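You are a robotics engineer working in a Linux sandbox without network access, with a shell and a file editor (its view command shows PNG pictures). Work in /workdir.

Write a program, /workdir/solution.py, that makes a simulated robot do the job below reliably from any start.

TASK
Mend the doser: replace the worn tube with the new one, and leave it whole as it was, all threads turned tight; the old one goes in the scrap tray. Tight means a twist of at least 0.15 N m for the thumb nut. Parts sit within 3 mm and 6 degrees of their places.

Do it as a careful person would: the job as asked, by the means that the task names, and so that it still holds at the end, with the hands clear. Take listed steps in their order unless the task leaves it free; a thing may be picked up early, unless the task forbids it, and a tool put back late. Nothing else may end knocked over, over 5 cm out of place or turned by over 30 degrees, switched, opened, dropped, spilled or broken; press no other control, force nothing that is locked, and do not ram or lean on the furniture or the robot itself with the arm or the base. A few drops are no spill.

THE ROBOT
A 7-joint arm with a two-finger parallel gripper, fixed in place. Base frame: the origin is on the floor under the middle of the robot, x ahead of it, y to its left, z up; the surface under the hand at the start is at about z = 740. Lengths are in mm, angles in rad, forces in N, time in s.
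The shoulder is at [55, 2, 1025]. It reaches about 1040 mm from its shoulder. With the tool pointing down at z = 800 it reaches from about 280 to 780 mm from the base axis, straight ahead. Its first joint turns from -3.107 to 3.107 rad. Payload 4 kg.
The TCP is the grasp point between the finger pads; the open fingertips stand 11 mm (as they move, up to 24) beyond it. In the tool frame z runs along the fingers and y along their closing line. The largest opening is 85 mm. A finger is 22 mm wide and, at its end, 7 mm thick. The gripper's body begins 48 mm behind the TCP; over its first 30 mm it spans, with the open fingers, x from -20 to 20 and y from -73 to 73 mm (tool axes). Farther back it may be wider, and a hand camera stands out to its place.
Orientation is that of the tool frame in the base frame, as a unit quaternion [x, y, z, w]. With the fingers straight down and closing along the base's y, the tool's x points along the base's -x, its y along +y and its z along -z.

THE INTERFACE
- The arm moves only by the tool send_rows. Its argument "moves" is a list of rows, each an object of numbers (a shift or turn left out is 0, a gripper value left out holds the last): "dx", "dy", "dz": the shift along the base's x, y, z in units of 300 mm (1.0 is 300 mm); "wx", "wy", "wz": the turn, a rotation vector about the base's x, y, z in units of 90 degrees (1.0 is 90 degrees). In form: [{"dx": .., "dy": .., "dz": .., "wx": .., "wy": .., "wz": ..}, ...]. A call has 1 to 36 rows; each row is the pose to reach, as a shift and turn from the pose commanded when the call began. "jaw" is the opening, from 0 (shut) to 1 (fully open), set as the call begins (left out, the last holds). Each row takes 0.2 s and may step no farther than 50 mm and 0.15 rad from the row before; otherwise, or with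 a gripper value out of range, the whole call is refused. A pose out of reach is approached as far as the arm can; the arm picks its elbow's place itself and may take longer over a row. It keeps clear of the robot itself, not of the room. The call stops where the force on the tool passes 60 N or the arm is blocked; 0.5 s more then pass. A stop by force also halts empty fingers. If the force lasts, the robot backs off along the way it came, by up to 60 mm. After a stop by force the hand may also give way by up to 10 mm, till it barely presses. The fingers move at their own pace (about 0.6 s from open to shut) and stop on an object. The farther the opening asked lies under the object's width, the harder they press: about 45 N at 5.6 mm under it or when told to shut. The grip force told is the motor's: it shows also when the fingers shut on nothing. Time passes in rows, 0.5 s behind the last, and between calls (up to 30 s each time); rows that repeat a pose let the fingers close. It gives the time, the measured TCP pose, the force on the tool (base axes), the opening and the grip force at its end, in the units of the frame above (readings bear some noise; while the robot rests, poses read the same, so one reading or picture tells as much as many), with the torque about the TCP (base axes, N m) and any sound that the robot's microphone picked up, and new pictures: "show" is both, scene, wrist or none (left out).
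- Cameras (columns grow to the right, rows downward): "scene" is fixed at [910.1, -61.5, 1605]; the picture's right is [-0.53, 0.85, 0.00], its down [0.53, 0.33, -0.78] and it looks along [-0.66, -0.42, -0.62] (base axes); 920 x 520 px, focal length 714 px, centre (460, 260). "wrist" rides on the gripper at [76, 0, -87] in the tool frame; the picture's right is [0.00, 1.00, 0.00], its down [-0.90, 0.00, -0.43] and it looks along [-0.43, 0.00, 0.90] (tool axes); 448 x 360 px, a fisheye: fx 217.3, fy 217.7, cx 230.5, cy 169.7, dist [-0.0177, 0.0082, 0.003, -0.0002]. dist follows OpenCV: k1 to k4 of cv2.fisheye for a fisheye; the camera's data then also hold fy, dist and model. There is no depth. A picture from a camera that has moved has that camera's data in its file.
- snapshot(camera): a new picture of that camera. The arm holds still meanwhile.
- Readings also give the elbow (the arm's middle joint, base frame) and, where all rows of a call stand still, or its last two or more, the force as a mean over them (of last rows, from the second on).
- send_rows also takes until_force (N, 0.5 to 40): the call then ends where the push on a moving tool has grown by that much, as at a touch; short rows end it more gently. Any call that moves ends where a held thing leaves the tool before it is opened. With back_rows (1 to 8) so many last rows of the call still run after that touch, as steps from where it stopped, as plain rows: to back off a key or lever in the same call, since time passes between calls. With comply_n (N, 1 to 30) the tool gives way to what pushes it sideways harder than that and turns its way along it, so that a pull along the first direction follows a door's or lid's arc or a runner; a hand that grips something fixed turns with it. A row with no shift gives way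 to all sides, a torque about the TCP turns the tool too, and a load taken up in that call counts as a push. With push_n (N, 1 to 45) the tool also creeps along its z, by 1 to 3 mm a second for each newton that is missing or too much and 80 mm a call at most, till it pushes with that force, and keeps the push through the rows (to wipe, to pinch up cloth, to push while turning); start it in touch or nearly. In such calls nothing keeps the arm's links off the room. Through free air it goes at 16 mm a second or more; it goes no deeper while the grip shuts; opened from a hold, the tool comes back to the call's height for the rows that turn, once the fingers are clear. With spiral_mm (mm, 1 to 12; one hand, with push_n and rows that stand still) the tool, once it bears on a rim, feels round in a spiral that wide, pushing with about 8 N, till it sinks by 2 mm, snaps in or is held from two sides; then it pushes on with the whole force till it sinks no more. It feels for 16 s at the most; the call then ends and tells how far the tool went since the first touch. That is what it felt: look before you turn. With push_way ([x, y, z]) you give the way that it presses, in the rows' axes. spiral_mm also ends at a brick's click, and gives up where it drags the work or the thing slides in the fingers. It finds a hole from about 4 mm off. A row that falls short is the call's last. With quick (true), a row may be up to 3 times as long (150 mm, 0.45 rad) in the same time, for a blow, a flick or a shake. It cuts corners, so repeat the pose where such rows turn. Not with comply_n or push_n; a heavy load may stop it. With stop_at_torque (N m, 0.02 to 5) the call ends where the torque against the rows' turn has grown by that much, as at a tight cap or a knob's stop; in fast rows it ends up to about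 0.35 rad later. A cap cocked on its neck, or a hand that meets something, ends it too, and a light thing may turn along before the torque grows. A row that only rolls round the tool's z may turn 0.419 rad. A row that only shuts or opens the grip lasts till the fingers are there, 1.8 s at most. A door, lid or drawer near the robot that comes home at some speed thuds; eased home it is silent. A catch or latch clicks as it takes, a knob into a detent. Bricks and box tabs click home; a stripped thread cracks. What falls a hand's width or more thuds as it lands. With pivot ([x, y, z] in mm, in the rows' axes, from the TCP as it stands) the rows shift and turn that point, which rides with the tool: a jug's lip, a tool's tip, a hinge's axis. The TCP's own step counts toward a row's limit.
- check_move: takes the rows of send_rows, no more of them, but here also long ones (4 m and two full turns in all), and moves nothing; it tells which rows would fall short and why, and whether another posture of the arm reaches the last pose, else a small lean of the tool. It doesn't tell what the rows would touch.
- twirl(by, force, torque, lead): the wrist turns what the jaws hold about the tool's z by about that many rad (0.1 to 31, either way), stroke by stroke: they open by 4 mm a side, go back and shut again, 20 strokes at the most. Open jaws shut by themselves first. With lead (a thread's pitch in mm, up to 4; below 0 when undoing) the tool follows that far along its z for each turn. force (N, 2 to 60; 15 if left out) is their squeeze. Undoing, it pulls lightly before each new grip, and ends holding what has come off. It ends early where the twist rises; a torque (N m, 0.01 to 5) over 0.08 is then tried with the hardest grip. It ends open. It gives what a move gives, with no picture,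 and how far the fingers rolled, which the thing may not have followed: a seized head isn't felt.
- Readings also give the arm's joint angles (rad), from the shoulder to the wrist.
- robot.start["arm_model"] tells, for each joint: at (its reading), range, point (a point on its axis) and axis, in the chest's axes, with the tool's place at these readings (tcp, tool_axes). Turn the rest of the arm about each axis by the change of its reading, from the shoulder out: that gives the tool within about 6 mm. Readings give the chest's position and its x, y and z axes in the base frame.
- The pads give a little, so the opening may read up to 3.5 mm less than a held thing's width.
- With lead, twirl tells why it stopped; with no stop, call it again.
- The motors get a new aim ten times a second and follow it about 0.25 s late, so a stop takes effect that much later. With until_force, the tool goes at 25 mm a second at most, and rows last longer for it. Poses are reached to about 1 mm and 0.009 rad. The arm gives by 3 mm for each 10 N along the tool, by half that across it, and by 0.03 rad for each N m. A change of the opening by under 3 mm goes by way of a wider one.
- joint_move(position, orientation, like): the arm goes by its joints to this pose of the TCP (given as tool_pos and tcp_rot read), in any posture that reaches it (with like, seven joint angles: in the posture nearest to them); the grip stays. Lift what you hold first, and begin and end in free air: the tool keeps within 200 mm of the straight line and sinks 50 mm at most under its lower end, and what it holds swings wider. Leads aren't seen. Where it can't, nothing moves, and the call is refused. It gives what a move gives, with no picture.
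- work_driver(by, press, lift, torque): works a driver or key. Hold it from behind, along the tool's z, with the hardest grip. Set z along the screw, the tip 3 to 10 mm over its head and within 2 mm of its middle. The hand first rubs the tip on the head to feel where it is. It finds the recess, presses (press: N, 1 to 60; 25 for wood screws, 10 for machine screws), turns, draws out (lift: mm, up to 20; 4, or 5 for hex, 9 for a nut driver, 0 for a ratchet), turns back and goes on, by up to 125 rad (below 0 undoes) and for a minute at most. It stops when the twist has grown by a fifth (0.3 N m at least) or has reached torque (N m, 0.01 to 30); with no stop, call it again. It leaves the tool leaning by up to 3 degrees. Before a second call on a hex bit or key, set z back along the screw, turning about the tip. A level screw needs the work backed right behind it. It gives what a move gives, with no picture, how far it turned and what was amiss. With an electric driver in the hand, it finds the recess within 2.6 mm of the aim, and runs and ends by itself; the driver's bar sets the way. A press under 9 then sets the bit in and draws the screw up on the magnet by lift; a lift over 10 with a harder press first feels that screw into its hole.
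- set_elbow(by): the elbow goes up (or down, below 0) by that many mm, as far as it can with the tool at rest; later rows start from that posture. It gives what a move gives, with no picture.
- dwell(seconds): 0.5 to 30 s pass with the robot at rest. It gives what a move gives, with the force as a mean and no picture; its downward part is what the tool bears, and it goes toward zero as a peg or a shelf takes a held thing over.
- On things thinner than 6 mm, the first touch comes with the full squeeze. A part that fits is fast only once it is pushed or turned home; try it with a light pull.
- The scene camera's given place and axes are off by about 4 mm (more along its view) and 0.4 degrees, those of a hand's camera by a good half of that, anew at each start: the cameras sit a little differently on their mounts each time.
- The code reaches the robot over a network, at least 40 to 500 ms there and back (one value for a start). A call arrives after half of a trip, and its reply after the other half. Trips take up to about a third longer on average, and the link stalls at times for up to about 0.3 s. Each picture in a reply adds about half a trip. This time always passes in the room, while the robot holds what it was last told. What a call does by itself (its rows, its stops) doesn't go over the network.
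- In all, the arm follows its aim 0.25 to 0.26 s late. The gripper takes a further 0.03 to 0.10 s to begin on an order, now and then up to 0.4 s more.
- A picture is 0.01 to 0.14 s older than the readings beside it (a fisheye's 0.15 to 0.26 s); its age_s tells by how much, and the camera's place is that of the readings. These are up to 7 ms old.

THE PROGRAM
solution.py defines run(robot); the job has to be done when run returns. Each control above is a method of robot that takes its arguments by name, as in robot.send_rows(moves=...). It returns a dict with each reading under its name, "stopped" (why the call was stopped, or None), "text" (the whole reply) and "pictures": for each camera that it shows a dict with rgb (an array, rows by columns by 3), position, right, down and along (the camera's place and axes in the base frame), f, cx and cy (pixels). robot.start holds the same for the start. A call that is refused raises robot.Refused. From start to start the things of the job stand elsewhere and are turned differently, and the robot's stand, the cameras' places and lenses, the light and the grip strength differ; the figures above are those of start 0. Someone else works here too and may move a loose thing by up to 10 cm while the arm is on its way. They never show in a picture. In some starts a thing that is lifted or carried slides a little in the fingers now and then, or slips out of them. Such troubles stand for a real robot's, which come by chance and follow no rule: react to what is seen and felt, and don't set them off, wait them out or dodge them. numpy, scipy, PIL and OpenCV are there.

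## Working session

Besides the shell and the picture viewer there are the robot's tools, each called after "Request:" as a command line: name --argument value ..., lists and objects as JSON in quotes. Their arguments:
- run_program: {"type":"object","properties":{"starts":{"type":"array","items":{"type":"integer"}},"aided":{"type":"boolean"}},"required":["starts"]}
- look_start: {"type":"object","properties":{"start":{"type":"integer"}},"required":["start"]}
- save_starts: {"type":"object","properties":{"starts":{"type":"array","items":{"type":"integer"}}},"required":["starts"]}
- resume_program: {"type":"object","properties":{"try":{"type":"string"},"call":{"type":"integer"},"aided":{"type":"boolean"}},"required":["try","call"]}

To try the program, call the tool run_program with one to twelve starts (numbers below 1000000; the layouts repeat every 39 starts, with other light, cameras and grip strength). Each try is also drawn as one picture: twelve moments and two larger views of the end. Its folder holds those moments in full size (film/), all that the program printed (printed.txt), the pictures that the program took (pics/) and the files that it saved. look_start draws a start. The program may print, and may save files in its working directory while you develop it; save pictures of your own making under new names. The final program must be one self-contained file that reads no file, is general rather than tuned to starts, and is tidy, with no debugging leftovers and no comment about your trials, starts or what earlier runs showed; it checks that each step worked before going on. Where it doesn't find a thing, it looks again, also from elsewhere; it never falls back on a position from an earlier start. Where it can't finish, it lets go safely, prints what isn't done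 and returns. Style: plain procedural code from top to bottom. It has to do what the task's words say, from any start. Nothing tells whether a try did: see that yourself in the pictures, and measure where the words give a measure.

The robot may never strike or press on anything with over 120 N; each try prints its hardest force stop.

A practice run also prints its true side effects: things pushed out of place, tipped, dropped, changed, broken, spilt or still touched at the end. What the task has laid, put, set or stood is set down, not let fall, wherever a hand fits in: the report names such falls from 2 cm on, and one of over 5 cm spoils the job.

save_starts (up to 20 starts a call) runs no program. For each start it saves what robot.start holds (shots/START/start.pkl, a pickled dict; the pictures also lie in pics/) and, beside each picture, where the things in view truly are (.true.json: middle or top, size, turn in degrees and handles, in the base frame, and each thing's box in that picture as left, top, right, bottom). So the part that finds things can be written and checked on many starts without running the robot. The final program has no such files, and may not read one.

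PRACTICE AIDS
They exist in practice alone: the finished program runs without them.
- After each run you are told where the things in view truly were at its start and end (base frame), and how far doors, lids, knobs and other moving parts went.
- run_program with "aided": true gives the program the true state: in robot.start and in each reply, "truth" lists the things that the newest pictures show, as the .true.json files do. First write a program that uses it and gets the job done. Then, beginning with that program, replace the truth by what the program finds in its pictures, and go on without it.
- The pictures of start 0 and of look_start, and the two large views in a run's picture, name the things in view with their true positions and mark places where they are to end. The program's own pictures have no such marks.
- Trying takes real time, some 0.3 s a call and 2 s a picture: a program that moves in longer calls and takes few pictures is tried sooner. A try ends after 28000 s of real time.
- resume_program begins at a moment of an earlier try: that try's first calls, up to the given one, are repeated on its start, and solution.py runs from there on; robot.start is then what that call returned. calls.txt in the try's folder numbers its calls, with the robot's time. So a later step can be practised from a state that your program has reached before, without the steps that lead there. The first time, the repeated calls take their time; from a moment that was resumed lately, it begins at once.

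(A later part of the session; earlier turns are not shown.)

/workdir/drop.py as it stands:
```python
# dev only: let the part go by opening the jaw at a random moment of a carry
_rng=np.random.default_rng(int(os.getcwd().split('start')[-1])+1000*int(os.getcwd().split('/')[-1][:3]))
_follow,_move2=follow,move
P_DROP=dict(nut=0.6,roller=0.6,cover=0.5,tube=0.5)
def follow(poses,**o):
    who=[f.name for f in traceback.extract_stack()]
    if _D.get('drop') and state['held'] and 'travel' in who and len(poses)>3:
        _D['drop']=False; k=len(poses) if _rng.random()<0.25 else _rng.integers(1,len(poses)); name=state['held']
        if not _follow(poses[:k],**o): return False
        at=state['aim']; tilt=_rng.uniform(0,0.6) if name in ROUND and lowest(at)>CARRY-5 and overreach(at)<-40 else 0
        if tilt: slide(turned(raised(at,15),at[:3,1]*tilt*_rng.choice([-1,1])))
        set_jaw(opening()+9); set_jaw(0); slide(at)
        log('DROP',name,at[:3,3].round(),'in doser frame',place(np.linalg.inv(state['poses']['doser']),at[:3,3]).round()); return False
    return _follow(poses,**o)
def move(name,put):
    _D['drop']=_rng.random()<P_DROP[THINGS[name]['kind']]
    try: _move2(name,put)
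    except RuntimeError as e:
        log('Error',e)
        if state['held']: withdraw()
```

```bash
cd /workdir && ls && cat build.sh && wc -l m*.py x_dev.py drop.py && cat m0_head.py m1_geom.py m2_cam.py
```

```text
bak
base.py
build.sh
cal012.pkl
dev.py
dr.py
drop.py
e1.py
e2.py
e3.py
e4.py
e5.py
e6.py
ed.py
ep.pkl
ep.py
fin.py
grips.sh
ins.py
ins2.py
lg.sh
m0_head.py
m1_geom.py
m2_cam.py
m3_arm.py
m4_find.py
m5_job.py
mont.py
mounts012.pkl
o0.txt
o1.txt
pics
pr.sh
r.py
rel.py
res0.pkl
res1.pkl
runs
shots
sm.sh
solution.py
start0
t.py
t1.py
t10.py
t11.py
t12.py
t13.py
t14.py
t2.py
t3.py
t4.py
t5.py
t6.py
t7.py
t8.py
t9.py
tmap.py
tp.py
ts.py
v
vis.py
x_dev.py
#!/bin/bash
cd /workdir
if [ "$1" = final ]; then cat m[0-9]_*.py | grep -v '# DEV$' > solution.py
else cat m[0-9]_*.py x_dev.py $2 > solution.py; fi
python3 -c "import ast;ast.parse(open('solution.py').read())" && wc -l solution.py
   29 m0_head.py
  216 m1_geom.py
  175 m2_cam.py
  154 m3_arm.py
  329 m4_find.py
  416 m5_job.py
   11 mont.py
   76 x_dev.py
   20 drop.py
 1426 total
"""Mend the doser: open it, swap the worn tube for the new one and close it again.

Lengths are in mm, angles in rad, and poses are 4 x 4 matrices in the base frame.
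"""

import itertools

import cv2
import numpy as np
from scipy import ndimage
from scipy.spatial.transform import Rotation

TABLE = 740.0
CARRY = TABLE + 110                # a foot or fingertip at this height clears all but the leaflet
LOOKOUT = TABLE + 300              # the hand at this height clears the leaflet too
TIGHT = 0.25                       # N m, safely over the twist that the task asks for
PITCH = 1.0
THREAD = 6.0                       # a nut that rests on its thread stands this far above its seat
NUT_STROKE = 1.8                   # the wrist starts this far from its middle for a stroke on a nut
WRIST_RANGE = 2.25                 # beyond this turn of the wrist the elbow swings out
MOUNT_ERROR = (2.5, 2.5, 3.5, 0.005, 0.005, 0.005)
WOOD_TONE = np.array([0.15, 0.25, 5.3], np.float32)
UP = np.array([0.0, 0.0, 1.0])
PADS = np.array([0.0, 0.0, 20.0])  # where the nearly shut fingers grip, in the tool frame
LEANS = (-0.66, 0.91)              # how far the hand can lean over the table: camera down, camera up

state = {}


# ---------------------------------------------------------------- frames


def wrap(angle):
    return (angle + np.pi) % (2 * np.pi) - np.pi


def unit(v):
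    return v / (np.linalg.norm(v, axis=-1, keepdims=True) + 1e-12)


def frame(position=(0, 0, 0), turn=(0, 0, 0)):
    """A 4 x 4 pose from a position and a rotation vector."""
    pose = np.eye(4)
    pose[:3, :3] = Rotation.from_rotvec(turn).as_matrix()
    pose[:3, 3] = position
    return pose


def level(position, yaw=0.0):
    return frame(position, (0, 0, yaw))


def downward(position, yaw):
    """The tool pointing straight down, its camera on the side of yaw."""
    return level(position, yaw) @ frame(turn=(np.pi, 0, 0))


def shifted(pose, by):
    return frame(by) @ pose


def raised(pose, by):
    return shifted(pose, (0, 0, by))


def turned(pose, turn, about=None):
    about = pose[:3, 3] if about is None else about
    return frame(about, turn) @ frame(-about) @ pose


def place(pose, points):
    return np.asarray(points, float) @ pose[:3, :3].T + pose[:3, 3]


def yaw_of(pose):
    return np.arctan2(pose[1, 0], pose[0, 0])


def tilt_of(pose):
    return np.arccos(np.clip(pose[2, 2], -1, 1))


def turn_between(first, second):
    return Rotation.from_matrix(second[:3, :3] @ first[:3, :3].T).as_rotvec()


def gap(first, second):
    """The level distance between two poses."""
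    return np.linalg.norm(first[:2, 3] - second[:2, 3])


def heading(angle):
    return np.array([np.cos(angle), np.sin(angle), 0.0])


# ---------------------------------------------------------------- shapes


def ring(radius, x=0.0, start=0.0, end=2 * np.pi):
    angles = np.linspace(start, end, max(12, int(radius * abs(end - start) / 1.5)))
    return np.stack([x + radius * np.cos(angles), radius * np.sin(angles)], 1)


def box(x0, x1, y0, y1):
    return np.array([[x0, y0], [x1, y0], [x1, y1], [x0, y1], [x0, y0]], float)


def horseshoe(outer, inner, leg):
    return np.vstack([[[outer, -leg]], ring(outer, end=np.pi), [[-outer, -leg], [-inner, -leg]],
                      ring(inner, start=np.pi, end=0), [[inner, -leg], [outer, -leg]]])


def solid(*prisms):
    """Edge samples, and maps of the bottom and top, of prisms (outline, bottom, top, rounding).

    An outline runs anticlockwise round matter and clockwise round a hole.
    """
    samples = []
    bottoms, tops = np.full((400, 400), 1e3), np.full((400, 400), -1e3)
    for outline, bottom, top, rounding in prisms:
        for a, b in zip(outline, outline[1:]):
            count = int(np.ceil(np.linalg.norm(b - a) / 2.5))
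            along = unit(b - a)
            samples += [[*(a + (b - a) * (k + 0.5) / count), along[1], -along[0], bottom, top, rounding]
                        for k in range(count)]
        if cv2.contourArea(outline.astype(np.float32), oriented=True) > 1:
            inside = cv2.fillPoly(np.zeros((400, 400), np.uint8), [np.round(outline * 2 + 200).astype(np.int32)], 1) > 0
            bottoms[inside], tops[inside] = np.minimum(bottoms[inside], bottom), np.maximum(tops[inside], top)
    return {"samples": np.array(samples), "bottoms": bottoms, "tops": tops}


def cells_of(points):
    """Where points in a shape's frame lie in its maps."""
    cells = np.clip(np.round(points[..., :2] * 2 + 200).astype(int), 0, 399)
    return cells[..., 1], cells[..., 0]


def visible_edges(shape, eye):
    """Points, tangents and outward normals of the edges seen from eye, in the shape's frame."""
    x, y, nx, ny, bottom, top, rounding = shape["samples"].T
    normal = np.stack([nx, ny, 0 * nx], 1)
    tangent = np.cross(UP, normal)
    upper, lower = np.stack([x, y, top], 1), np.stack([x, y, bottom], 1)
    view = unit(eye - upper)
    facing = (view * normal).sum(1) > 0
    side = unit(np.cross(tangent, view))
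    side *= np.sign((side * normal).sum(1))[:, None]
    wall = np.abs(side[:, 2]) * (top - bottom) / np.linalg.norm(eye - upper, axis=1)
    above = (eye[2] > (bottom + top) / 2)[:, None]
    near, far = np.where(above, upper, lower), np.where(above, lower, upper)
    outline = np.where(facing[:, None], far, near) + side * rounding[:, None]
    crease = facing & (wall > 0.02) & (rounding == 0)
    flanks = np.flatnonzero((facing[1:] != facing[:-1]) & ((normal[1:] * normal[:-1]).sum(1) > 0.9))
    flanks = np.array([(x[k], y[k], z, *UP, *normal[k]) for k in flanks
                       for z in np.arange(bottom[k] + 1, top[k], 2)]).reshape(-1, 9)
    points, tangent, side = np.hsplit(np.vstack([np.hstack([outline, tangent, side]),
                                                 np.hstack([near, tangent, side])[crease], flanks]), 3)
    starts = points + unit(side * (1, 1, 0))
    rays = starts[:, None] + unit(eye - points)[:, None] * np.arange(1, 70, 2)[:, None]
    cells, heights = cells_of(rays[:, 1:]), np.stack([rays[:, 1:, 2], rays[:, :-1, 2]])
    seen = ~((shape["tops"][cells] > heights.min(0)) & (shape["bottoms"][cells] < heights.max(0))).any(1)
    return points[seen], tangent[seen], side[seen]


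def moved(prisms, x=0.0, y=0.0, z=0.0):
    return [(outline + (x, y), bottom + z, top + z, rounding) for outline, bottom, top, rounding in prisms]


# A part's origin is the middle of its foot; the doser's is on the table under the rotor's shaft,
# with x through the studs and y towards the bend of the tube.
BODY = [(box(-71.6, 71.6, -73.4, 55.4), 4, 47.2, 2.5), (horseshoe(45.9, 41.7, 39.7), 51, 74, 0)]
NUT = [(ring(12.3), 5.6, 18, 0), (ring(6.4), 0, 5.6, 0)] + [(ring(3.8)[::-1], z, z, 0) for z in (0, 18)]
ROLLER = [(ring(12.2), 15.8, 19, 0), (ring(8.5), 0, 15.8, 0)] + [(ring(3.5)[::-1], z, z, 0) for z in (0, 19)]
KNOB = [(ring(9.6), 11, 23, 0)]
PLATE = [(box(-73, 73, -46, 46), 0, 4, 0)] + [(ring(3.5, x)[::-1], 3, 3, 0) for x in (60, -60)]
BRIDGE = [(box(-49, 49, -5.85, 5.85), 0.5, 22, 0)]
LOOP = moved([(horseshoe(35.4, 35.4, 51), 4.5, 4.5, 3.3)], y=58)
RIM = [(box(-74, 74, -94, 94), 22, 24, 0)]
POSTS = [(ring(7, x), 51, 74, 0) for x in (60, -60)]
STUDS = [(ring(3, x), 74, 88, 0) for x in (60, -60)]
ROTOR = [(box(-7, 7, -7, 7), 50, 70, 0)] + [(ring(2.5, x), 53, 70, 0) for x in (21, -21)]

# Bounds on redness, yellowness and brightness, relative to the table's wood.
BLACK = ((-0.45, -0.55, -3.0), (0.06, 0.0, -0.3))
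GREY = ((-0.37, -0.45, -0.6), (-0.09, -0.1, 0.25))
WHITE = ((-0.32, -0.38, -0.15), (-0.03, -0.07, 0.9))
BROWN = ((-0.12, -0.08, -1.2), (0.2, 0.35, 0.05))
ORANGE = ((0.06, 0.0, -1.2), (0.9, 1.3, 0.35))
RED = ((0.3, -0.4, -1.3), (1.3, 0.05, -0.1))

# For each kind of thing: its shape and some points of known colour. For the parts: the opening to approach
# with, the TCP's height over the foot, the depth of the seat and the tilt of one that lies on its side.
KINDS = {
    "doser": {"prisms": BODY + POSTS, "colour": GREY,
              "spots": [(x, y, 50) for x in (-64, 64) for y in (-65, -35, 30, 45)]},
    "tray": {"prisms": RIM, "colour": RED, "spots": [(x, y, 10) for x, y in ring(45)]},
    "nut": {"prisms": NUT, "colour": BLACK, "spots": [(x, y, 18) for x, y in ring(8)],
            "opening": 40, "hold": 27.5, "depth": 10, "lying": 1.57},
    "roller": {"prisms": ROLLER, "colour": ORANGE, "spots": [(x, y, 19) for x, y in ring(8)],
               "opening": 31.5, "hold": 31, "depth": 18, "lying": 1.35},
    "cover": {"prisms": KNOB + PLATE, "colour": BLACK, "spots": [(x, y, 23) for x, y in ring(5)],
              "opening": 40, "hold": 31.5, "depth": 14},
    "tube": {"prisms": BRIDGE + LOOP, "colour": WHITE, "spots": [(x, 0, 22) for x in range(-40, 41, 8)],
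             "opening": 28, "hold": 29.5, "depth": 24},
}
THINGS = {
    "doser": dict(KINDS["doser"], kind="doser"),
    "scrap tray": dict(KINDS["tray"], kind="tray"),
    "first nut": dict(KINDS["nut"], kind="nut", seat=(60, 0, 78)),
    "second nut": dict(KINDS["nut"], kind="nut", seat=(-60, 0, 78)),
    "cover": dict(KINDS["cover"], kind="cover", seat=(0, 0, 74)),
    "first roller": dict(KINDS["roller"], kind="roller", seat=(21, 0, 53)),
    "second roller": dict(KINDS["roller"], kind="roller", seat=(-21, 0, 53)),
    "worn tube": dict(KINDS["tube"], kind="tube", seat=(0, -58, 50), colour=BROWN),
    "new tube": dict(KINDS["tube"], kind="tube", seat=(0, -58, 50)),
}
NUTS, ROLLERS = ("first nut", "second nut"), ("first roller", "second roller")
ROUND = NUTS + ROLLERS


def shape_of(name, whole=False):
    """A thing's shape. The doser's includes the parts that are on it now; unless whole, only what shows well."""
    prisms = list(THINGS[name]["prisms"])
    if name == "doser":
        prisms += STUDS + ROTOR if whole else []
        for part in sorted(state["fitted"]):
            prisms += moved(KNOB if part == "cover" and not whole else THINGS[part]["prisms"], *THINGS[part]["seat"])
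    return solid(*prisms)


def corners(name):
    return np.array([(x, y, z) for outline, bottom, top, _ in THINGS[name]["prisms"]
                     for x, y in outline for z in (bottom, top)])


def underside(name, pose):
    return place(pose, corners(name))[:, 2].min()


def stood(name, point, tilt, toward):
    """A round part resting on a point, with its top tilted toward a bearing."""
    pose = level(point, toward) @ frame(turn=(0, tilt, 0)) @ frame((0, 0, -10))
    return raised(pose, point[2] - underside(name, pose))


# ---------------------------------------------------------------- pictures


def fingertip(opening):
    """How far the fingertips stand beyond the TCP."""
    return np.interp(opening, (0, 25, 40, 60, 85), (24.2, 23.7, 22.4, 19.0, 11.0))


def camera_pose(view, mount=None):
    """Where a picture was taken from, with the hand camera's mounting error taken out."""
    if view["opening"] is None:
        return view["given"]
    mount = state["mount"] if mount is None else mount
    return view["given"] @ frame(mount[:3], mount[3:])


def project(view, points, mount=None):
    camera = camera_pose(view, mount)
    v = (points - camera[:3, 3]) @ camera[:3, :3]
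    if view.get("model") == "fisheye":
        radius = np.hypot(v[..., 0], v[..., 1]) + 1e-9
        angle = np.arctan2(radius, v[..., 2])
        scale = angle * np.polyval([*view["dist"][::-1], 1], angle ** 2) / radius
    else:
        scale = 1 / np.maximum(v[..., 2], 1)
    return np.stack([view["cx"] + view["f"] * scale * v[..., 0],
                     view["cy"] + view.get("fy", view["f"]) * scale * v[..., 1]], -1) - 0.5


def sample(image, pixels, how=cv2.INTER_LINEAR):
    return cv2.remap(image, np.clip(pixels, -9, 9999).astype(np.float32), None, how)


def finger_blocks(opening):
    """The corners of the gripper's convex pieces, in the tool frame."""
    half, tip = opening / 2, fingertip(opening)
    pieces = [[(11, half, tip), (11, half + 7.5, tip), (11, half, tip - 38), (11, half + 7.5, tip - 38)],
              [(8, half + 7, tip - 2), (8, half + 14, tip - 4), (8, half + 16, tip - 38), (8, half + 7, tip - 38)],
              [(19, half - 1, tip - 39), (15, half + 32, tip - 34), (20, 5, -58), (20, 73, -48)],
              [(38, 0, -60), (38, 70, -60), (38, 0, -85), (38, 70, -85), (0, 0, -48), (0, 70, -48)]]
    return [np.array([(sx * x, sy * y, z) for x, y, z in piece for sx in (1, -1)], float)
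            for piece in pieces for sy in (1, -1)]


def given_pose(picture):
    return np.vstack([np.column_stack([picture[k] for k in ("right", "down", "along", "position")]), (0, 0, 0, 1)])


def make_view(picture, tool=None, opening=None):
    """A picture with its pose, its tones and a mask of the pixels that show the room."""
    view = dict(picture, tool=tool, opening=opening, given=given_pose(picture))
    view["colour"] = np.asarray(picture["rgb"], np.float32)
    clear = np.zeros(view["colour"].shape[:2], np.uint8)
    clear[2:-2, 2:-2] = 1
    if opening is not None:
        rows, columns = np.indices(clear.shape)
        clear[np.hypot(columns - view["cx"], rows - view["cy"]) > 1.05 * view["f"]] = 0
        clear[rows > view["cy"] + 0.58 * view["f"]] = 0
        for block in finger_blocks(opening):
            hull = cv2.convexHull(np.round(project(view, place(tool, block))).astype(np.int32))
            cv2.fillConvexPoly(clear, hull, 0)
        margin = 5 if state["mount"].any() else 17
        clear = cv2.erode(clear, np.ones((margin, margin), np.uint8))
    view["clear"] = clear
    smooth = cv2.GaussianBlur(view["colour"], (0, 0), 0.8) + 8
    red, green, blue = np.log(smooth).transpose(2, 0, 1)
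    tone = np.dstack([red - green, green - blue, green])
    warm = (clear > 0) & (red > green) & (red - green < 0.4) & (red - blue > 0.12) & (green > np.log(80))
    view["tone"] = tone - (np.median(tone[warm], axis=0) if warm.sum() > 2000 else WOOD_TONE)
    return view


def tone_at(view, points):
    """Redness, yellowness and brightness at some points, as logs relative to the table's wood."""
    pixels = project(view, points)[None]
    seen = sample(view["clear"], pixels, cv2.INTER_NEAREST)[0] > 0
    return np.median(sample(view["tone"], pixels)[0][seen], axis=0) if seen.any() else np.full(3, np.nan)


def match_edges(view, shape, pose, reach, mount):
    """For each visible edge point, the strongest change of colour within reach pixels across it."""
    eye = place(np.linalg.inv(pose), camera_pose(view, mount)[:3, 3])
    points, tangent, _ = visible_edges(shape, eye)
    pixels = project(view, place(pose, points), mount)
    along = unit(project(view, place(pose, points + 0.1 * tangent), mount) - pixels)
    across = along[:, ::-1] * (1, -1)
    steps = np.arange(-reach - 1.5, reach + 1.6, 0.5)
    lines = pixels[:, None] + across[:, None] * steps[:, None]
    colours = sum(sample(view["colour"], lines + along[:, None] * k, cv2.INTER_CUBIC) for k in (-1, 0, 1)) / 3
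    slope = np.linalg.norm(colours[:, 2:] - colours[:, :-2], axis=2)
    before, middle, after = slope[:, :-2], slope[:, 1:-1], slope[:, 2:]
    clear = sample(view["clear"], lines[:, 2:-2], cv2.INTER_NEAREST) > 0
    peaks = middle * ((middle >= before) & (middle > after) & (middle > 5) & clear)
    best = (np.arange(len(points)), np.argmax(peaks * np.exp(-(steps[2:-2] / reach) ** 2), axis=1))
    bend = np.minimum(before[best] - 2 * middle[best] + after[best], -1e-6)
    offset = steps[2:-2][best[1]] + np.clip(0.25 * (before[best] - after[best]) / bend, -0.5, 0.5)
    keep = clear[:, clear.shape[1] // 2]
    weight = np.minimum(peaks[best] / 20, 1)
    return points[keep], (pixels + across * offset[:, None])[keep], across[keep], weight[keep]


def fit(views, shape, guess, freedom, reaches=(5, 3, 2, 2), calibrate=False):
    """Move a shape from guess till its edges lie on the pictures' edges.

    freedom holds the expected errors of the guess (three shifts and three turns).
    With calibrate the hand camera's mount is fitted too. Gives the pose and the share of edges found.
    """
    scale = np.array([*freedom, *(MOUNT_ERROR if calibrate else np.zeros(6))])
    values = np.concatenate([np.zeros(6), state["mount"]])
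    free = np.flatnonzero(scale)

    def posed(v):
        return shifted(turned(guess, v[3:6]), v[:3])

    def misses(v):
        pose = posed(v)
        return np.concatenate([((project(view, place(pose, points), v[6:]) - found) * across).sum(1)
                               for view, (points, found, across, _) in zip(views, matches)])

    for reach in reaches:
        matches = [match_edges(view, shape, posed(values), reach, values[6:]) for view in views]
        strength = np.concatenate([match[3] for match in matches])
        if len(strength) < 12:
            return guess, 0.0
        for _ in range(3):
            miss = misses(values)
            slopes = np.stack([(misses(values + 0.01 * scale * (np.arange(12) == k)) - miss) / 0.01
                               for k in free], 1)
            weighted = slopes.T * strength / (1 + (miss / (0.25 * reach)) ** 2)
            values[free] -= scale[free] * np.linalg.solve(weighted @ slopes + np.eye(len(free)),
                                                          weighted @ miss + values[free] / scale[free])
    if calibrate:
        state["mount"] = values[6:]
    return posed(values), np.mean((np.abs(misses(values)) < 0.8) & (strength > 0))


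def level_grid(centre, radius, cell, height):
    steps = np.arange(-radius, radius + cell / 2, cell)
    x, y = np.meshgrid(centre[0] + steps, centre[1] + steps)
    return np.dstack([x, y, np.full_like(x, height)])


def candidates(view, shape, centre, radius, yaws, count=4):
    """Level poses round centre at which the shape's upper edges agree best with the picture's edges."""
    cell = np.clip(np.linalg.norm(camera_pose(view)[:3, 3] - centre) / view["f"] * 1.5, 1.5, 3.0)
    samples = shape["samples"]
    half = int(np.hypot(samples[:, 0], samples[:, 1]).max() / cell) + 3
    layers = []
    for top in np.unique(samples[:, 5]):
        grid = level_grid(centre, radius + half * cell, cell, centre[2] + top)
        pixels = project(view, grid)
        flat = sample(view["colour"], pixels)
        dx, dy = cv2.Sobel(flat, -1, 1, 0, scale=1 / 8), cv2.Sobel(flat, -1, 0, 1, scale=1 / 8)
        tensor = cv2.GaussianBlur(np.dstack([(dx * dx - dy * dy).sum(2), 2 * (dx * dy).sum(2),
                                             (dx * dx + dy * dy).sum(2)]), (0, 0), 0.8)
        clear = sample(view["clear"], pixels, cv2.INTER_NEAREST)[..., None]
        layers.append((samples[samples[:, 5] == top], clear * tensor[..., :2] / (tensor[..., 2:] + 60)))
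    best, best_yaw = -np.inf, 0.0
    for yaw in yaws:
        score = 0
        for part, edges in layers:
            normal = (part[:, 2] + 1j * part[:, 3]) * np.exp(1j * yaw)
            point = ((part[:, 0] + 1j * part[:, 1]) * np.exp(1j * yaw) + normal * part[:, 6]) / cell
            template = np.zeros((2 * half + 1, 2 * half + 1, 2), np.float32)
            np.add.at(template, (np.round(point.imag + half).astype(int), np.round(point.real + half).astype(int)),
                      np.stack([(normal ** 2).real, (normal ** 2).imag], 1))
            score = score + cv2.matchTemplate(edges, template, cv2.TM_CCORR) / len(samples)
        best_yaw, best = np.where(score > best, yaw, best_yaw), np.maximum(best, score)
    rows, columns = np.nonzero((best == ndimage.maximum_filter(best, 9)) & (best > 0.1))
    order = np.argsort(-best[rows, columns])[:count]
    state["scores"] = best[rows, columns][order]  # DEV
    return [level((*grid[r + half, c + half, :2], centre[2]), best_yaw[r, c])
            for r, c in zip(rows[order], columns[order])]
```

```bash
cd /workdir && cat m3_arm.py m4_find.py
```

```text
# ---------------------------------------------------------------- the arm


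def note(reply, commanded=None):
    """Keep a reply's readings and the tool's aim: the commanded pose if that is known, trimmed by the readings."""
    state["reading"] = reply
    state["tool"] = tool = frame(reply["tool_pos"], Rotation.from_quat(reply["tcp_rot"]).as_rotvec())
    if commanded is None:
        state["aim"], state["steps"] = tool, 1
    elif np.linalg.norm(reply["contact_force"]) < 3 and np.linalg.norm((tool - commanded)[:3, 3]) < 4:
        state["steps"] = min(state["steps"] + 1, 6)
        state["aim"] = between(commanded, tool, 1 / state["steps"])
    else:
        state["aim"] = commanded
    return reply


def opening():
    return state["reading"]["gripper_width"]


def holds():
    return opening() > 8 and state["reading"]["grasp_force"] > 15


def follow(poses, **options):
    """Send the tool through poses, one row each. Tells whether it went all the way."""
    for first in range(0, len(poses), 36):
        aim, chunk = state["aim"], poses[first:first + 36]
        rows = [dict(zip(("dx", "dy", "dz", "wx", "wy", "wz"),
                         map(float, [*(pose - aim)[:3, 3] / 300, *turn_between(aim, pose) / (np.pi / 2)])))
                for pose in chunk]
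        reply = state["robot"].send_rows(moves=rows, **options)
        if note(reply, None if reply["stopped"] else chunk[-1])["stopped"]:
            return False
    return True


def between(first, second, share):
    return shifted(turned(first, turn_between(first, second) * share), (second - first)[:3, 3] * share)


def line(start, goal, step):
    """Poses that take the fingertips straight from start to goal."""
    start, goal = start @ frame(PADS), goal @ frame(PADS)
    count = int(np.ceil(max(np.linalg.norm((goal - start)[:3, 3]) / step,
                            np.linalg.norm(turn_between(start, goal)) / 0.12, 1)))
    return [between(start, goal, k / count) @ frame(-PADS) for k in range(1, count + 1)]


def slide(goal, step=20, rest=0, **options):
    """Go straight to goal. Tells whether the tool got there; after a touch its aim stays on that line."""
    start = state["aim"]
    arrived = follow(line(start, goal, step) + [goal] * rest, **options)
    if not arrived and "until_force" in options:
        way, gone = (goal - start)[:3, 3], (state["tool"] - start)[:3, 3]
        state["aim"], state["steps"] = between(start, goal, gone @ way / max(way @ way, 1)), 4
    return arrived


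def set_jaw(width):
    follow([state["aim"]], jaw=width / 85)


def bearing(point):
    return np.arctan2(point[1] - state["shoulder"][1], point[0] - state["shoulder"][0])


def wrist_turn(pose):
    """About the last joint's angle at this tool pose."""
    return wrap(yaw_of(pose) - bearing(pose[:3, 3]))


def overreach(pose):
    return np.linalg.norm(place(pose, (0, 0, -state["hand"])) - state["shoulder"]) - state["span"]


def reachable(pose, slack=3.0):
    """The pose, leant outward about the fingertips as far as it takes to come within reach."""
    axis, tips = np.cross(heading(bearing(pose[:3, 3])), UP), place(pose, PADS)
    for lean in np.arange(0, 1.0, 0.002):
        leant = turned(pose, axis * lean, tips)
        if overreach(leant) < -slack:
            break
    return leant


def untilted(pose):
    """Split a tool pose into its yaw and its lean from straight down."""
    axis = np.cross(-UP, pose[:3, 2])
    lean = unit(axis) * np.arctan2(np.linalg.norm(axis), -pose[2, 2])
    return yaw_of(turned(pose, -lean)), lean


def swing(start, goal):
    """Poses from start to goal that turn the wrist the way its range allows."""
    (yaw, lean), (goal_yaw, goal_lean) = untilted(start), untilted(goal)
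    here, there = bearing(start[:3, 3]), bearing(goal[:3, 3])
    joint = state["reading"]["joint angles"][6]
    turn = wrap(goal_yaw - there) - joint - wrap(yaw - here - joint) + wrap(there - here)
    shift = (goal - start)[:3, 3]
    count = int(np.ceil(max(np.linalg.norm(shift) / 35, (abs(turn) + np.linalg.norm(goal_lean - lean)) / 0.13, 1)))
    return [turned(downward(start[:3, 3] + shift * s, yaw + turn * s), lean + (goal_lean - lean) * s)
            for s in np.arange(1, count + 1) / count]


def lowest(tool):
    """The height of the lowest point of the fingers, and of what they hold, at a tool pose."""
    fingers = place(tool, np.vstack(finger_blocks(opening())[:2]))[:, 2].min()
    return min(fingers, underside(state["held"], tool @ state["grip"])) if state["held"] else fingers


def travel(goal, height=CARRY):
    """Go up, across and down to goal, and come to rest there."""
    aim = state["aim"]
    start, end = (reachable(raised(pose, max(0, height - lowest(pose)))) for pose in (aim, goal))
    goal = reachable(goal)
    arrived = follow(line(aim, start, 25) + swing(start, end) + line(end, goal, 25) + [goal])
    if not arrived and not state["held"]:
        raise RuntimeError("the arm was stopped on its way: " + state["reading"]["stopped"])
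    return arrived


def lower(height, step, force=3):
    """Go straight down to a height, or till something is touched."""
    slide(raised(state["aim"], height - state["aim"][2, 3]), step, until_force=force)


def feel(goal, step):
    """Go gently to goal, and on past what only brushes the tool. Tells whether it got there."""
    for _ in range(4):
        start = state["aim"]
        if slide(goal, step, until_force=3):
            return True
        if np.linalg.norm((state["aim"] - start)[:3, 3]) < 1.5 or state["held"] and not holds():
            break
    return False


def raise_elbow():
    """Get above everything and bring the arm into its plain elbow-up posture."""
    slide(raised(state["aim"], LOOKOUT + 60 - state["aim"][2, 3]), step=35)
    joints, position = state["reading"]["joint angles"], state["aim"][:3, 3]
    if abs(joints[2]) > 0.3:
        turn = np.clip(joints[6], -1.75, 1.75)
        goal = downward(position, bearing(position) + turn)
        try:
            note(state["robot"].joint_move(position=position.tolist(),
                                           orientation=Rotation.from_matrix(goal[:3, :3]).as_quat().tolist(),
                                           like=[float(bearing(position)), 0.2, 0, 1.5, 0, 1.45, float(turn)]))
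        except state["robot"].Refused:
            print("The arm keeps the posture that it started in.")


# ---------------------------------------------------------------- finding things


def look(camera="wrist"):
    """Take a picture. The hand camera's place tells the tool's pose more finely than the readings do."""
    picture = state["robot"].snapshot(camera=camera)["pictures"][camera]
    if camera == "scene":
        return make_view(picture)
    state["pictures"] += 1
    measured = np.linalg.inv(given_pose(picture)) @ state["tool"]
    state["tool in camera"] = between(state.get("tool in camera", measured), measured, 1 / state["pictures"])
    tool = given_pose(picture) @ state["tool in camera"]
    log("     aim", (state["aim"] - tool)[:3, 3].round(1), (1000 * turn_between(tool, state["aim"])).round())  # DEV
    state["aim"] = shifted(state["aim"], np.clip((tool - state["aim"])[:3, 3], -1.5, 1.5) * 0.6)
    return make_view(picture, tool, opening())


def has_colour(view, name, pose):
    low, high = THINGS[name]["colour"]
    tone = tone_at(view, place(pose, THINGS[name]["spots"]))
    return np.all((tone > low) & (tone < high))


def confirm(views, name, guess, freedom=None, reaches=(5, 3, 2, 2)):
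    """The thing's pose close to guess and the share of its edges that show; no share if its colour is wrong."""
    if freedom is None:
        freedom = (4, 4, 0, 0, 0, 0.1)
        if THINGS[name]["kind"] == "tube" and camera_pose(views[0])[2, 3] < LOOKOUT:
            freedom = (4, 4, 3, 0.02, 0.02, 0.1)
    pose, share = fit(views, shape_of(name), guess, freedom, reaches)
    trace_fit(views, name, guess, pose, share)  # DEV
    return pose, share * any(has_colour(view, name, pose) for view in views)


def likeliest(results):
    return max(results, key=lambda result: result[1], default=(None, 0))


def search(view, name, centre, radius):
    """The pose of a large thing that lies level within radius of centre, or None."""
    yaws = np.radians(np.arange(0, 180 if name in ("scrap tray", "cover") else 360, 6))
    pose, share = likeliest(confirm([view], name, guess)
                            for guess in candidates(view, shape_of(name), centre, radius, yaws, 12)
                            if has_colour(view, name, guess) and within_table(guess))
    if share < (0.45 if name in ("doser", "cover", "scrap tray") else 0.66):
        return None
    if name == "cover" and pose[:3, 0] @ state["poses"][name][:3, 0] < 0:
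        pose = turned(pose, UP * np.pi)
    return pose


def on_table(point):
    return np.array([point[0], point[1], TABLE])


def scene_middle(view):
    return view["position"] + view["along"] * (TABLE - view["position"][2]) / view["along"][2]


def survey(point):
    """Three pictures from high above a point, with the hand camera turned to all sides."""
    if not state["held"]:
        set_jaw(85)
    out = bearing(point)
    distance = np.clip(np.linalg.norm((point - state["shoulder"])[:2]), 380, 570)
    position = on_table(state["shoulder"]) + heading(out) * distance + UP * (LOOKOUT - TABLE)
    side = 1.75 if state["reading"]["joint angles"][6] > 0 else -1.75
    views = []
    for turn in (side, 0, -side):
        travel(downward(position, out + turn), LOOKOUT - 20)
        views.append(look())
    return views


def search_table(name):
    """Look for a thing on the whole table: with the scene camera, then with the hand from several places."""
    scene = look("scene")
    middle = scene_middle(scene)
    pose = search(scene, name, middle, 600)
    aside = np.cross(UP, heading(bearing(middle)))
    for shift in (0, 280, -280):
        if pose is None:
            for view in survey(middle + aside * shift) + [look("scene")]:
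                pose = search(view, name, middle + aside * shift, 550) if pose is None else pose
    if pose is None:
        raise RuntimeError(f"the {name} is nowhere to be seen")
    return pose


def calibrate():
    """Find the doser, and with it the hand camera's true mount, from all round. Gives the pictures."""
    doser = search_table("doser")
    for _ in range(3):
        high = survey(doser[:3, 3])
        found = [pose for view in high[::-1] if (pose := search(view, "doser", doser[:3, 3], 140)) is not None]
        if not found:
            doser = search_table("doser")
            continue
        doser, near = found[0], []
        side = 1.75 if state["reading"]["joint angles"][6] > 0 else -1.75
        for turn, height in ((side, 135), (0, 135), (-side, 135)):
            travel(downward(doser[:3, 3] + UP * height, bearing(doser[:3, 3]) + turn))
            near.append(look())
        shape = shape_of("doser")
        doser, _ = fit(high + near, shape, doser, (5, 5, 0, 0, 0, 0.1), (10, 8, 6, 4, 3, 2, 2), calibrate=True)
        shares = [fit([view], shape, doser, (0.1, 0.1, 0, 0, 0, 0), (2,))[1] for view in high + near]
        log("calibrated", state["mount"].round(4), np.round(shares, 2))  # DEV
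        if min(shares[3:]) > 0.5 and np.median(shares[:3]) > 0.4:
            state["poses"]["doser"] = doser
            return high + near
        state["mount"] = np.zeros(6)
    raise RuntimeError("the pictures of the doser do not agree")


def see(view, name):
    """Update a thing's pose from a picture; it may have been moved. Tells whether it shows."""
    known = state["poses"][name]
    enough = 0.62 if name in (*ROUND, "new tube") and name not in state["strayed"] else 0.5
    pose, share = confirm([view], name, known)
    if name in ROUND and share < 0.75:
        pose, share = likeliest([(pose, share)] + [confirm([view], name, shifted(known, heading(way) * 5))
                                                   for way in range(6)])
    if share < enough:
        pose = None if name in ROUND else search(view, name, known[:3, 3], 150)
    if pose is not None:
        state["poses"][name] = pose
    return pose is not None


def seat_of(name):
    return state["poses"]["doser"] @ frame(THINGS[name]["seat"])


def side_views(name, point):
    """Two near pictures of a place, from the sides where the hand has most room and a free view."""
    def hindrance(tool):
        sight = np.linspace(point + UP * 10, (tool @ np.linalg.inv(state["tool in camera"]))[:3, 3], 40)
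        return tool[2, 3] + 3 * overlap(known, sight).max()

    known = skyline(name, 12, clutter=False)
    tools = [clear_above(name, downward((*point[:2], CARRY + 20) + heading(yaw) * 20, yaw))
             for yaw in bearing(point) + np.linspace(-2.1, 2.1, 4)]
    views = []
    for tool in sorted(tools, key=hindrance)[:2]:
        travel(tool, CARRY if views else LOOKOUT - 20)
        views.append(look())
    return views


def patches(views, name):
    """Places on the table or the doser where the pictures agree on a patch of a part's colour, the likeliest first."""
    low, high = THINGS[name]["colour"]
    masks = [view["clear"] * (1 + np.all((view["tone"] > low) & (view["tone"] < high), axis=2).astype(np.uint8))
             for view in views]
    known, found = skyline(name, 4, clutter=False), []
    for floor, radius in ((0, 540), (50, 75), (70, 75), (78, 75)):
        grid = level_grid(state["poses"]["doser"][:3, 3], radius, 3, TABLE + floor + 12)
        seen = np.array([sample(mask, project(view, grid), cv2.INTER_NEAREST) for view, mask in zip(views, masks)])
        hits = (seen == 2).sum(0)
        agreed = (hits >= 2) * (hits / np.maximum((seen > 0).sum(0), 1)) ** 2
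        score = ndimage.gaussian_filter(agreed, 2) - ndimage.gaussian_filter(agreed, 7)
        clutter = sample(state["heights"], (grid[..., :2] - state["grid"][0, 0]) / 6, cv2.INTER_NEAREST)
        for cell in zip(*np.nonzero((score == ndimage.maximum_filter(score, 7)) & (score > 0.2))):
            spot = level(grid[cell] - UP * 12)
            if within_table(spot) and not overlap(known, grid[cell][None]).any():
                doubt = (150 + gap(spot, state["poses"][name])) * (1 + 0.3 * (clutter[cell] > 0) + (clutter[cell] > 30))
                found.append((score[cell] / doubt, spot[:3, 3]))
    log("patches", [(round(150 * float(s), 2), p.round().tolist()) for s, p in sorted(found, key=lambda r: -r[0])[:3]])  # DEV
    return [point for _, point in sorted(found, key=lambda result: -result[0])]


def best_stance(views, name, point):
    """How a round part lies near a point: upright, on its head, on its side or askew. Gives its pose and a score."""
    points = [near for near in patches(views, name) if np.linalg.norm(near[:2] - point[:2]) < 25]
    known, core = skyline(name, 0, clutter=False), corners(name) * 0.6 + UP * 5
    results = []
    for start in points[:3] + [point]:
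        tilts, freedom = [THINGS[name]["lying"]], (4, 4, 1, 0.02, 0.02, 0.3)
        if gap(level(start), state["poses"]["doser"]) < 100:
            tilts, freedom = tilts + [0.7, 2.3], (4, 4, 6, 0.1, 0.1, 0.3)
        for tilt, way in [(0, 0), (np.pi, 0), *itertools.product(tilts, np.radians(np.arange(0, 360, 30)))]:
            pose, share = confirm(views, name, stood(name, start, tilt, way), freedom, (7, 5, 3, 2, 2))
            sunk = np.mean(overlap(known, place(pose, core)) > 0) + 0.1 * max(TABLE - 1 - underside(name, pose), 0)
            # Seen from above, an upright part has the fewest edges, so its share comes cheapest.
            results.append((pose, share - 0.5 * sunk - 0.06 * (tilt_of(pose) < 0.6)))
    return likeliest(results)


def find_round(name, centres):
    """The pose of a stray nut or roller. The longer the search lasts, the poorer a view of it will do."""
    visited, results = [], []
    for centre, enough in zip(centres, (0.62, 0.56, 0.5)):
        points = [point for point in patches(survey(centre) + [look("scene")], name)
                  if all(np.linalg.norm(point - old) > 12 for old in visited)]
        for point in points[:6]:
            if likeliest(results)[1] < 0.68:
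                visited.append(point)
                results.append(best_stance(side_views(name, point), name, point))
        if likeliest(results)[1] > enough:
            return likeliest(results)[0]
    raise RuntimeError(f"the {name} is nowhere to be seen")


def find_flat(views, name, centre):
    """The pose of a large thing near centre: level on the table, or else lying or leaning on something."""
    for view in views:
        if (pose := search(view, name, centre, 260)) is not None:
            if "seat" not in THINGS[name]:
                return pose
            pose, share = confirm(views, name, pose, (4, 4, 6, 0.1, 0.1, 0.1), (8, 5, 3, 2, 2))
            if share > 0.55:
                return pose
    if "seat" not in THINGS[name]:
        return None
    found = []
    leans = [np.zeros(3)] + [heading(way) * tilt for way in np.radians(np.arange(0, 360, 45)) for tilt in (0.35, 0.7)]
    for middle in centre + np.outer((25, 55, 85), UP):
        for lean in leans:
            leant = dict(views[1], given=turned(views[1]["given"], -lean, middle))
            if (pose := search(leant, name, middle, 110)) is not None:
                found.append(confirm(views, name, turned(pose, lean, middle), (8, 8, 15, 0.2, 0.2, 0.1), (9, 6, 4, 3, 2, 2)))
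    pose, share = likeliest(found)
    return pose if share > 0.5 else None


def find_again(name):
    """Look from above for a thing that is not where it was: round that place first, then to both sides."""
    last = on_table(state["poses"][name][:3, 3])
    centres = last + np.outer((0, 220, -220), np.cross(UP, heading(bearing(last))))
    pose = find_round(name, centres) if name in ROUND else None
    for centre in centres:
        if pose is None:
            pose = find_flat(survey(centre), name, last)
    state["poses"][name] = search_table(name) if pose is None else pose
    state["strayed"].add(name)


# ---------------------------------------------------------------- room on the table


def surfaces(view):
    """For each pixel: 0 where the room is hidden, 1 for wood, 2 for a tray's strong colour and 3 for the rest."""
    red, yellow, bright = view["tone"].transpose(2, 0, 1)
    wood = (np.abs(red) < 0.1) & (np.abs(yellow) < 0.13) & (red + yellow > -0.15) & (bright > -0.6)
    tray = (red > 0.3) | (red + yellow < -0.9)
    red, green, blue = cv2.GaussianBlur(view["colour"], (0, 0), 0.8).transpose(2, 0, 1)
    overexposed_wood = (red > 245) & (green > 215) & (green > blue + 10)
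    return view["clear"] * np.select([wood | overexposed_wood, tray], [1, 2], 3).astype(np.uint8)


def map_table(views, scenes):
    """Keep the table's outline and, for a grid round the doser, the rough height of things and the bare room."""
    doser = state["poses"]["doser"]
    for height in (0, 30, 60, 95):
        grid = level_grid(doser[:3, 3], 540, 6, TABLE + height)
        seen = np.array([sample(surfaces(view), project(view, grid), cv2.INTER_NEAREST) for view in views + scenes])
        wood, tray, rest = ((seen[:len(views)] == kind).sum(0) for kind in (1, 2, 3))
        if height == 0:
            covered = np.where(wood + tray + rest, wood <= tray + rest, (seen != 1).all(0))
            heights, on_tray = 4.0 * covered, tray > wood + rest
        else:
            heights[(rest >= 2) & (wood + tray == 0) & ~on_tray] = height + 10
    state["room"] = ndimage.distance_transform_edt(np.pad(heights == 0, 1))[1:-1, 1:-1] * 6
    heights[(np.abs(place(np.linalg.inv(doser), grid)[..., :2] + (0, 9)) < (97, 90)).all(2)] = 0
    heights[covered & (ndimage.uniform_filter(1.0 * (covered & (heights > 100)), 13) > 0.25)] = LOOKOUT - TABLE - 30
    state["grid"], state["heights"] = grid[..., :2], ndimage.maximum_filter(heights, 3)
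    state["table"] = cv2.convexHull(state["grid"][state["room"] > 12].astype(np.float32))


def within_table(pose):
    return "table" not in state or cv2.pointPolygonTest(state["table"], tuple(pose[:2, 3]), True) > -25


def skyline(but, margin, clutter=True):
    """The top of all that stands on the table but one part, widened by a margin, in cells of 2 mm."""
    grid = level_grid(state["grid"].mean((0, 1)), 540, 2, TABLE)
    tops = TABLE + clutter * state["heights"].repeat(3, 0).repeat(3, 1)[1:-1, 1:-1]
    for name, pose in state["poses"].items():
        if name not in (but, "scrap tray", *state["fitted"]):
            tops = np.maximum(tops, pose[2, 3] + shape_of(name, True)["tops"][cells_of(place(np.linalg.inv(pose), grid))])
    return ndimage.maximum_filter(tops, margin + 1)


def hand_points(width):
    """Points all over the gripper and its camera, in the tool frame."""
    fittings = [np.array([(x, y, z) for x in xs for y in (-15, 15) for z in (-80, -115)]) for xs in ((40, 96), (-62, -38))]
    shares = np.linspace(0, 0.5, 4)[:, None, None, None]
    points = [(block[:, None] * shares + block * (1 - shares)).reshape(-1, 3) for block in finger_blocks(width) + fittings]
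    return np.unique(np.round(np.vstack(points) / 2), axis=0) * 2


def overlap(tops, points):
    """How deep each of these points lies under a skyline."""
    cells = np.clip(np.round((points[:, :2] - state["grid"][0, 0]) / 2).astype(int), 0, len(tops) - 1)
    return np.maximum(tops[cells[:, 1], cells[:, 0]] - points[:, 2], 0)


def clear_above(name, tool):
    """A tool pose over a part, raised till the hand clears all other things."""
    return raised(tool, overlap(skyline(name, 10) + 8, place(reachable(tool), hand_points(opening()))).max())


def footprint(name, pose):
    """The middle and radius of a circle round a thing."""
    middle, radius = cv2.minEnclosingCircle(place(pose, corners(name))[:, :2].astype(np.float32))
    return np.array(middle), radius


def free_spots(name, least=-20):
    """Bare places with room for a part and for the hand, the best and nearest to the doser first."""
    grid, middle = state["grid"], state["grid"].mean((0, 1))
    size = footprint(name, np.eye(4))[1]
    spare = state["room"] - max(size + 10, 62)
    circles = [footprint(other, pose) for other, pose in state["poses"].items() if other != name]
    if name != "cover" and "cover" in state["fitted"]:
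        circles += [footprint("cover", level(kept)) for kept in free_spots("cover")[:1]]
    for centre, radius in circles + state["taken"]:
        spare = np.minimum(spare, np.linalg.norm(grid - centre, axis=2) - radius - size - 20)
    spare = np.minimum(spare, np.linalg.norm(grid - state["poses"]["doser"][:2, 3], axis=2) - 140)
    distance = np.linalg.norm(grid - state["shoulder"][:2], axis=2)
    spare[(distance < 340) | (distance > state["span"] - 50)] = -np.inf
    for share in np.linspace(0.4, 1, 13):
        cells = np.round((grid - middle) * share / 6).astype(int) + len(grid) // 2
        spare -= 10 * (state["heights"][cells[..., 1], cells[..., 0]] > 60)
    merit = np.minimum(spare, 25) + 3 * np.minimum(spare, 0) - 0.15 * np.linalg.norm(grid - middle, axis=2)
    log("spot", name, grid.reshape(-1, 2)[merit.argmax()].round(), "spare", round(spare.flat[merit.argmax()]))  # DEV
    return [on_table(spot) for spot in grid[spare > least][np.argsort(-merit[spare > least])]]
```

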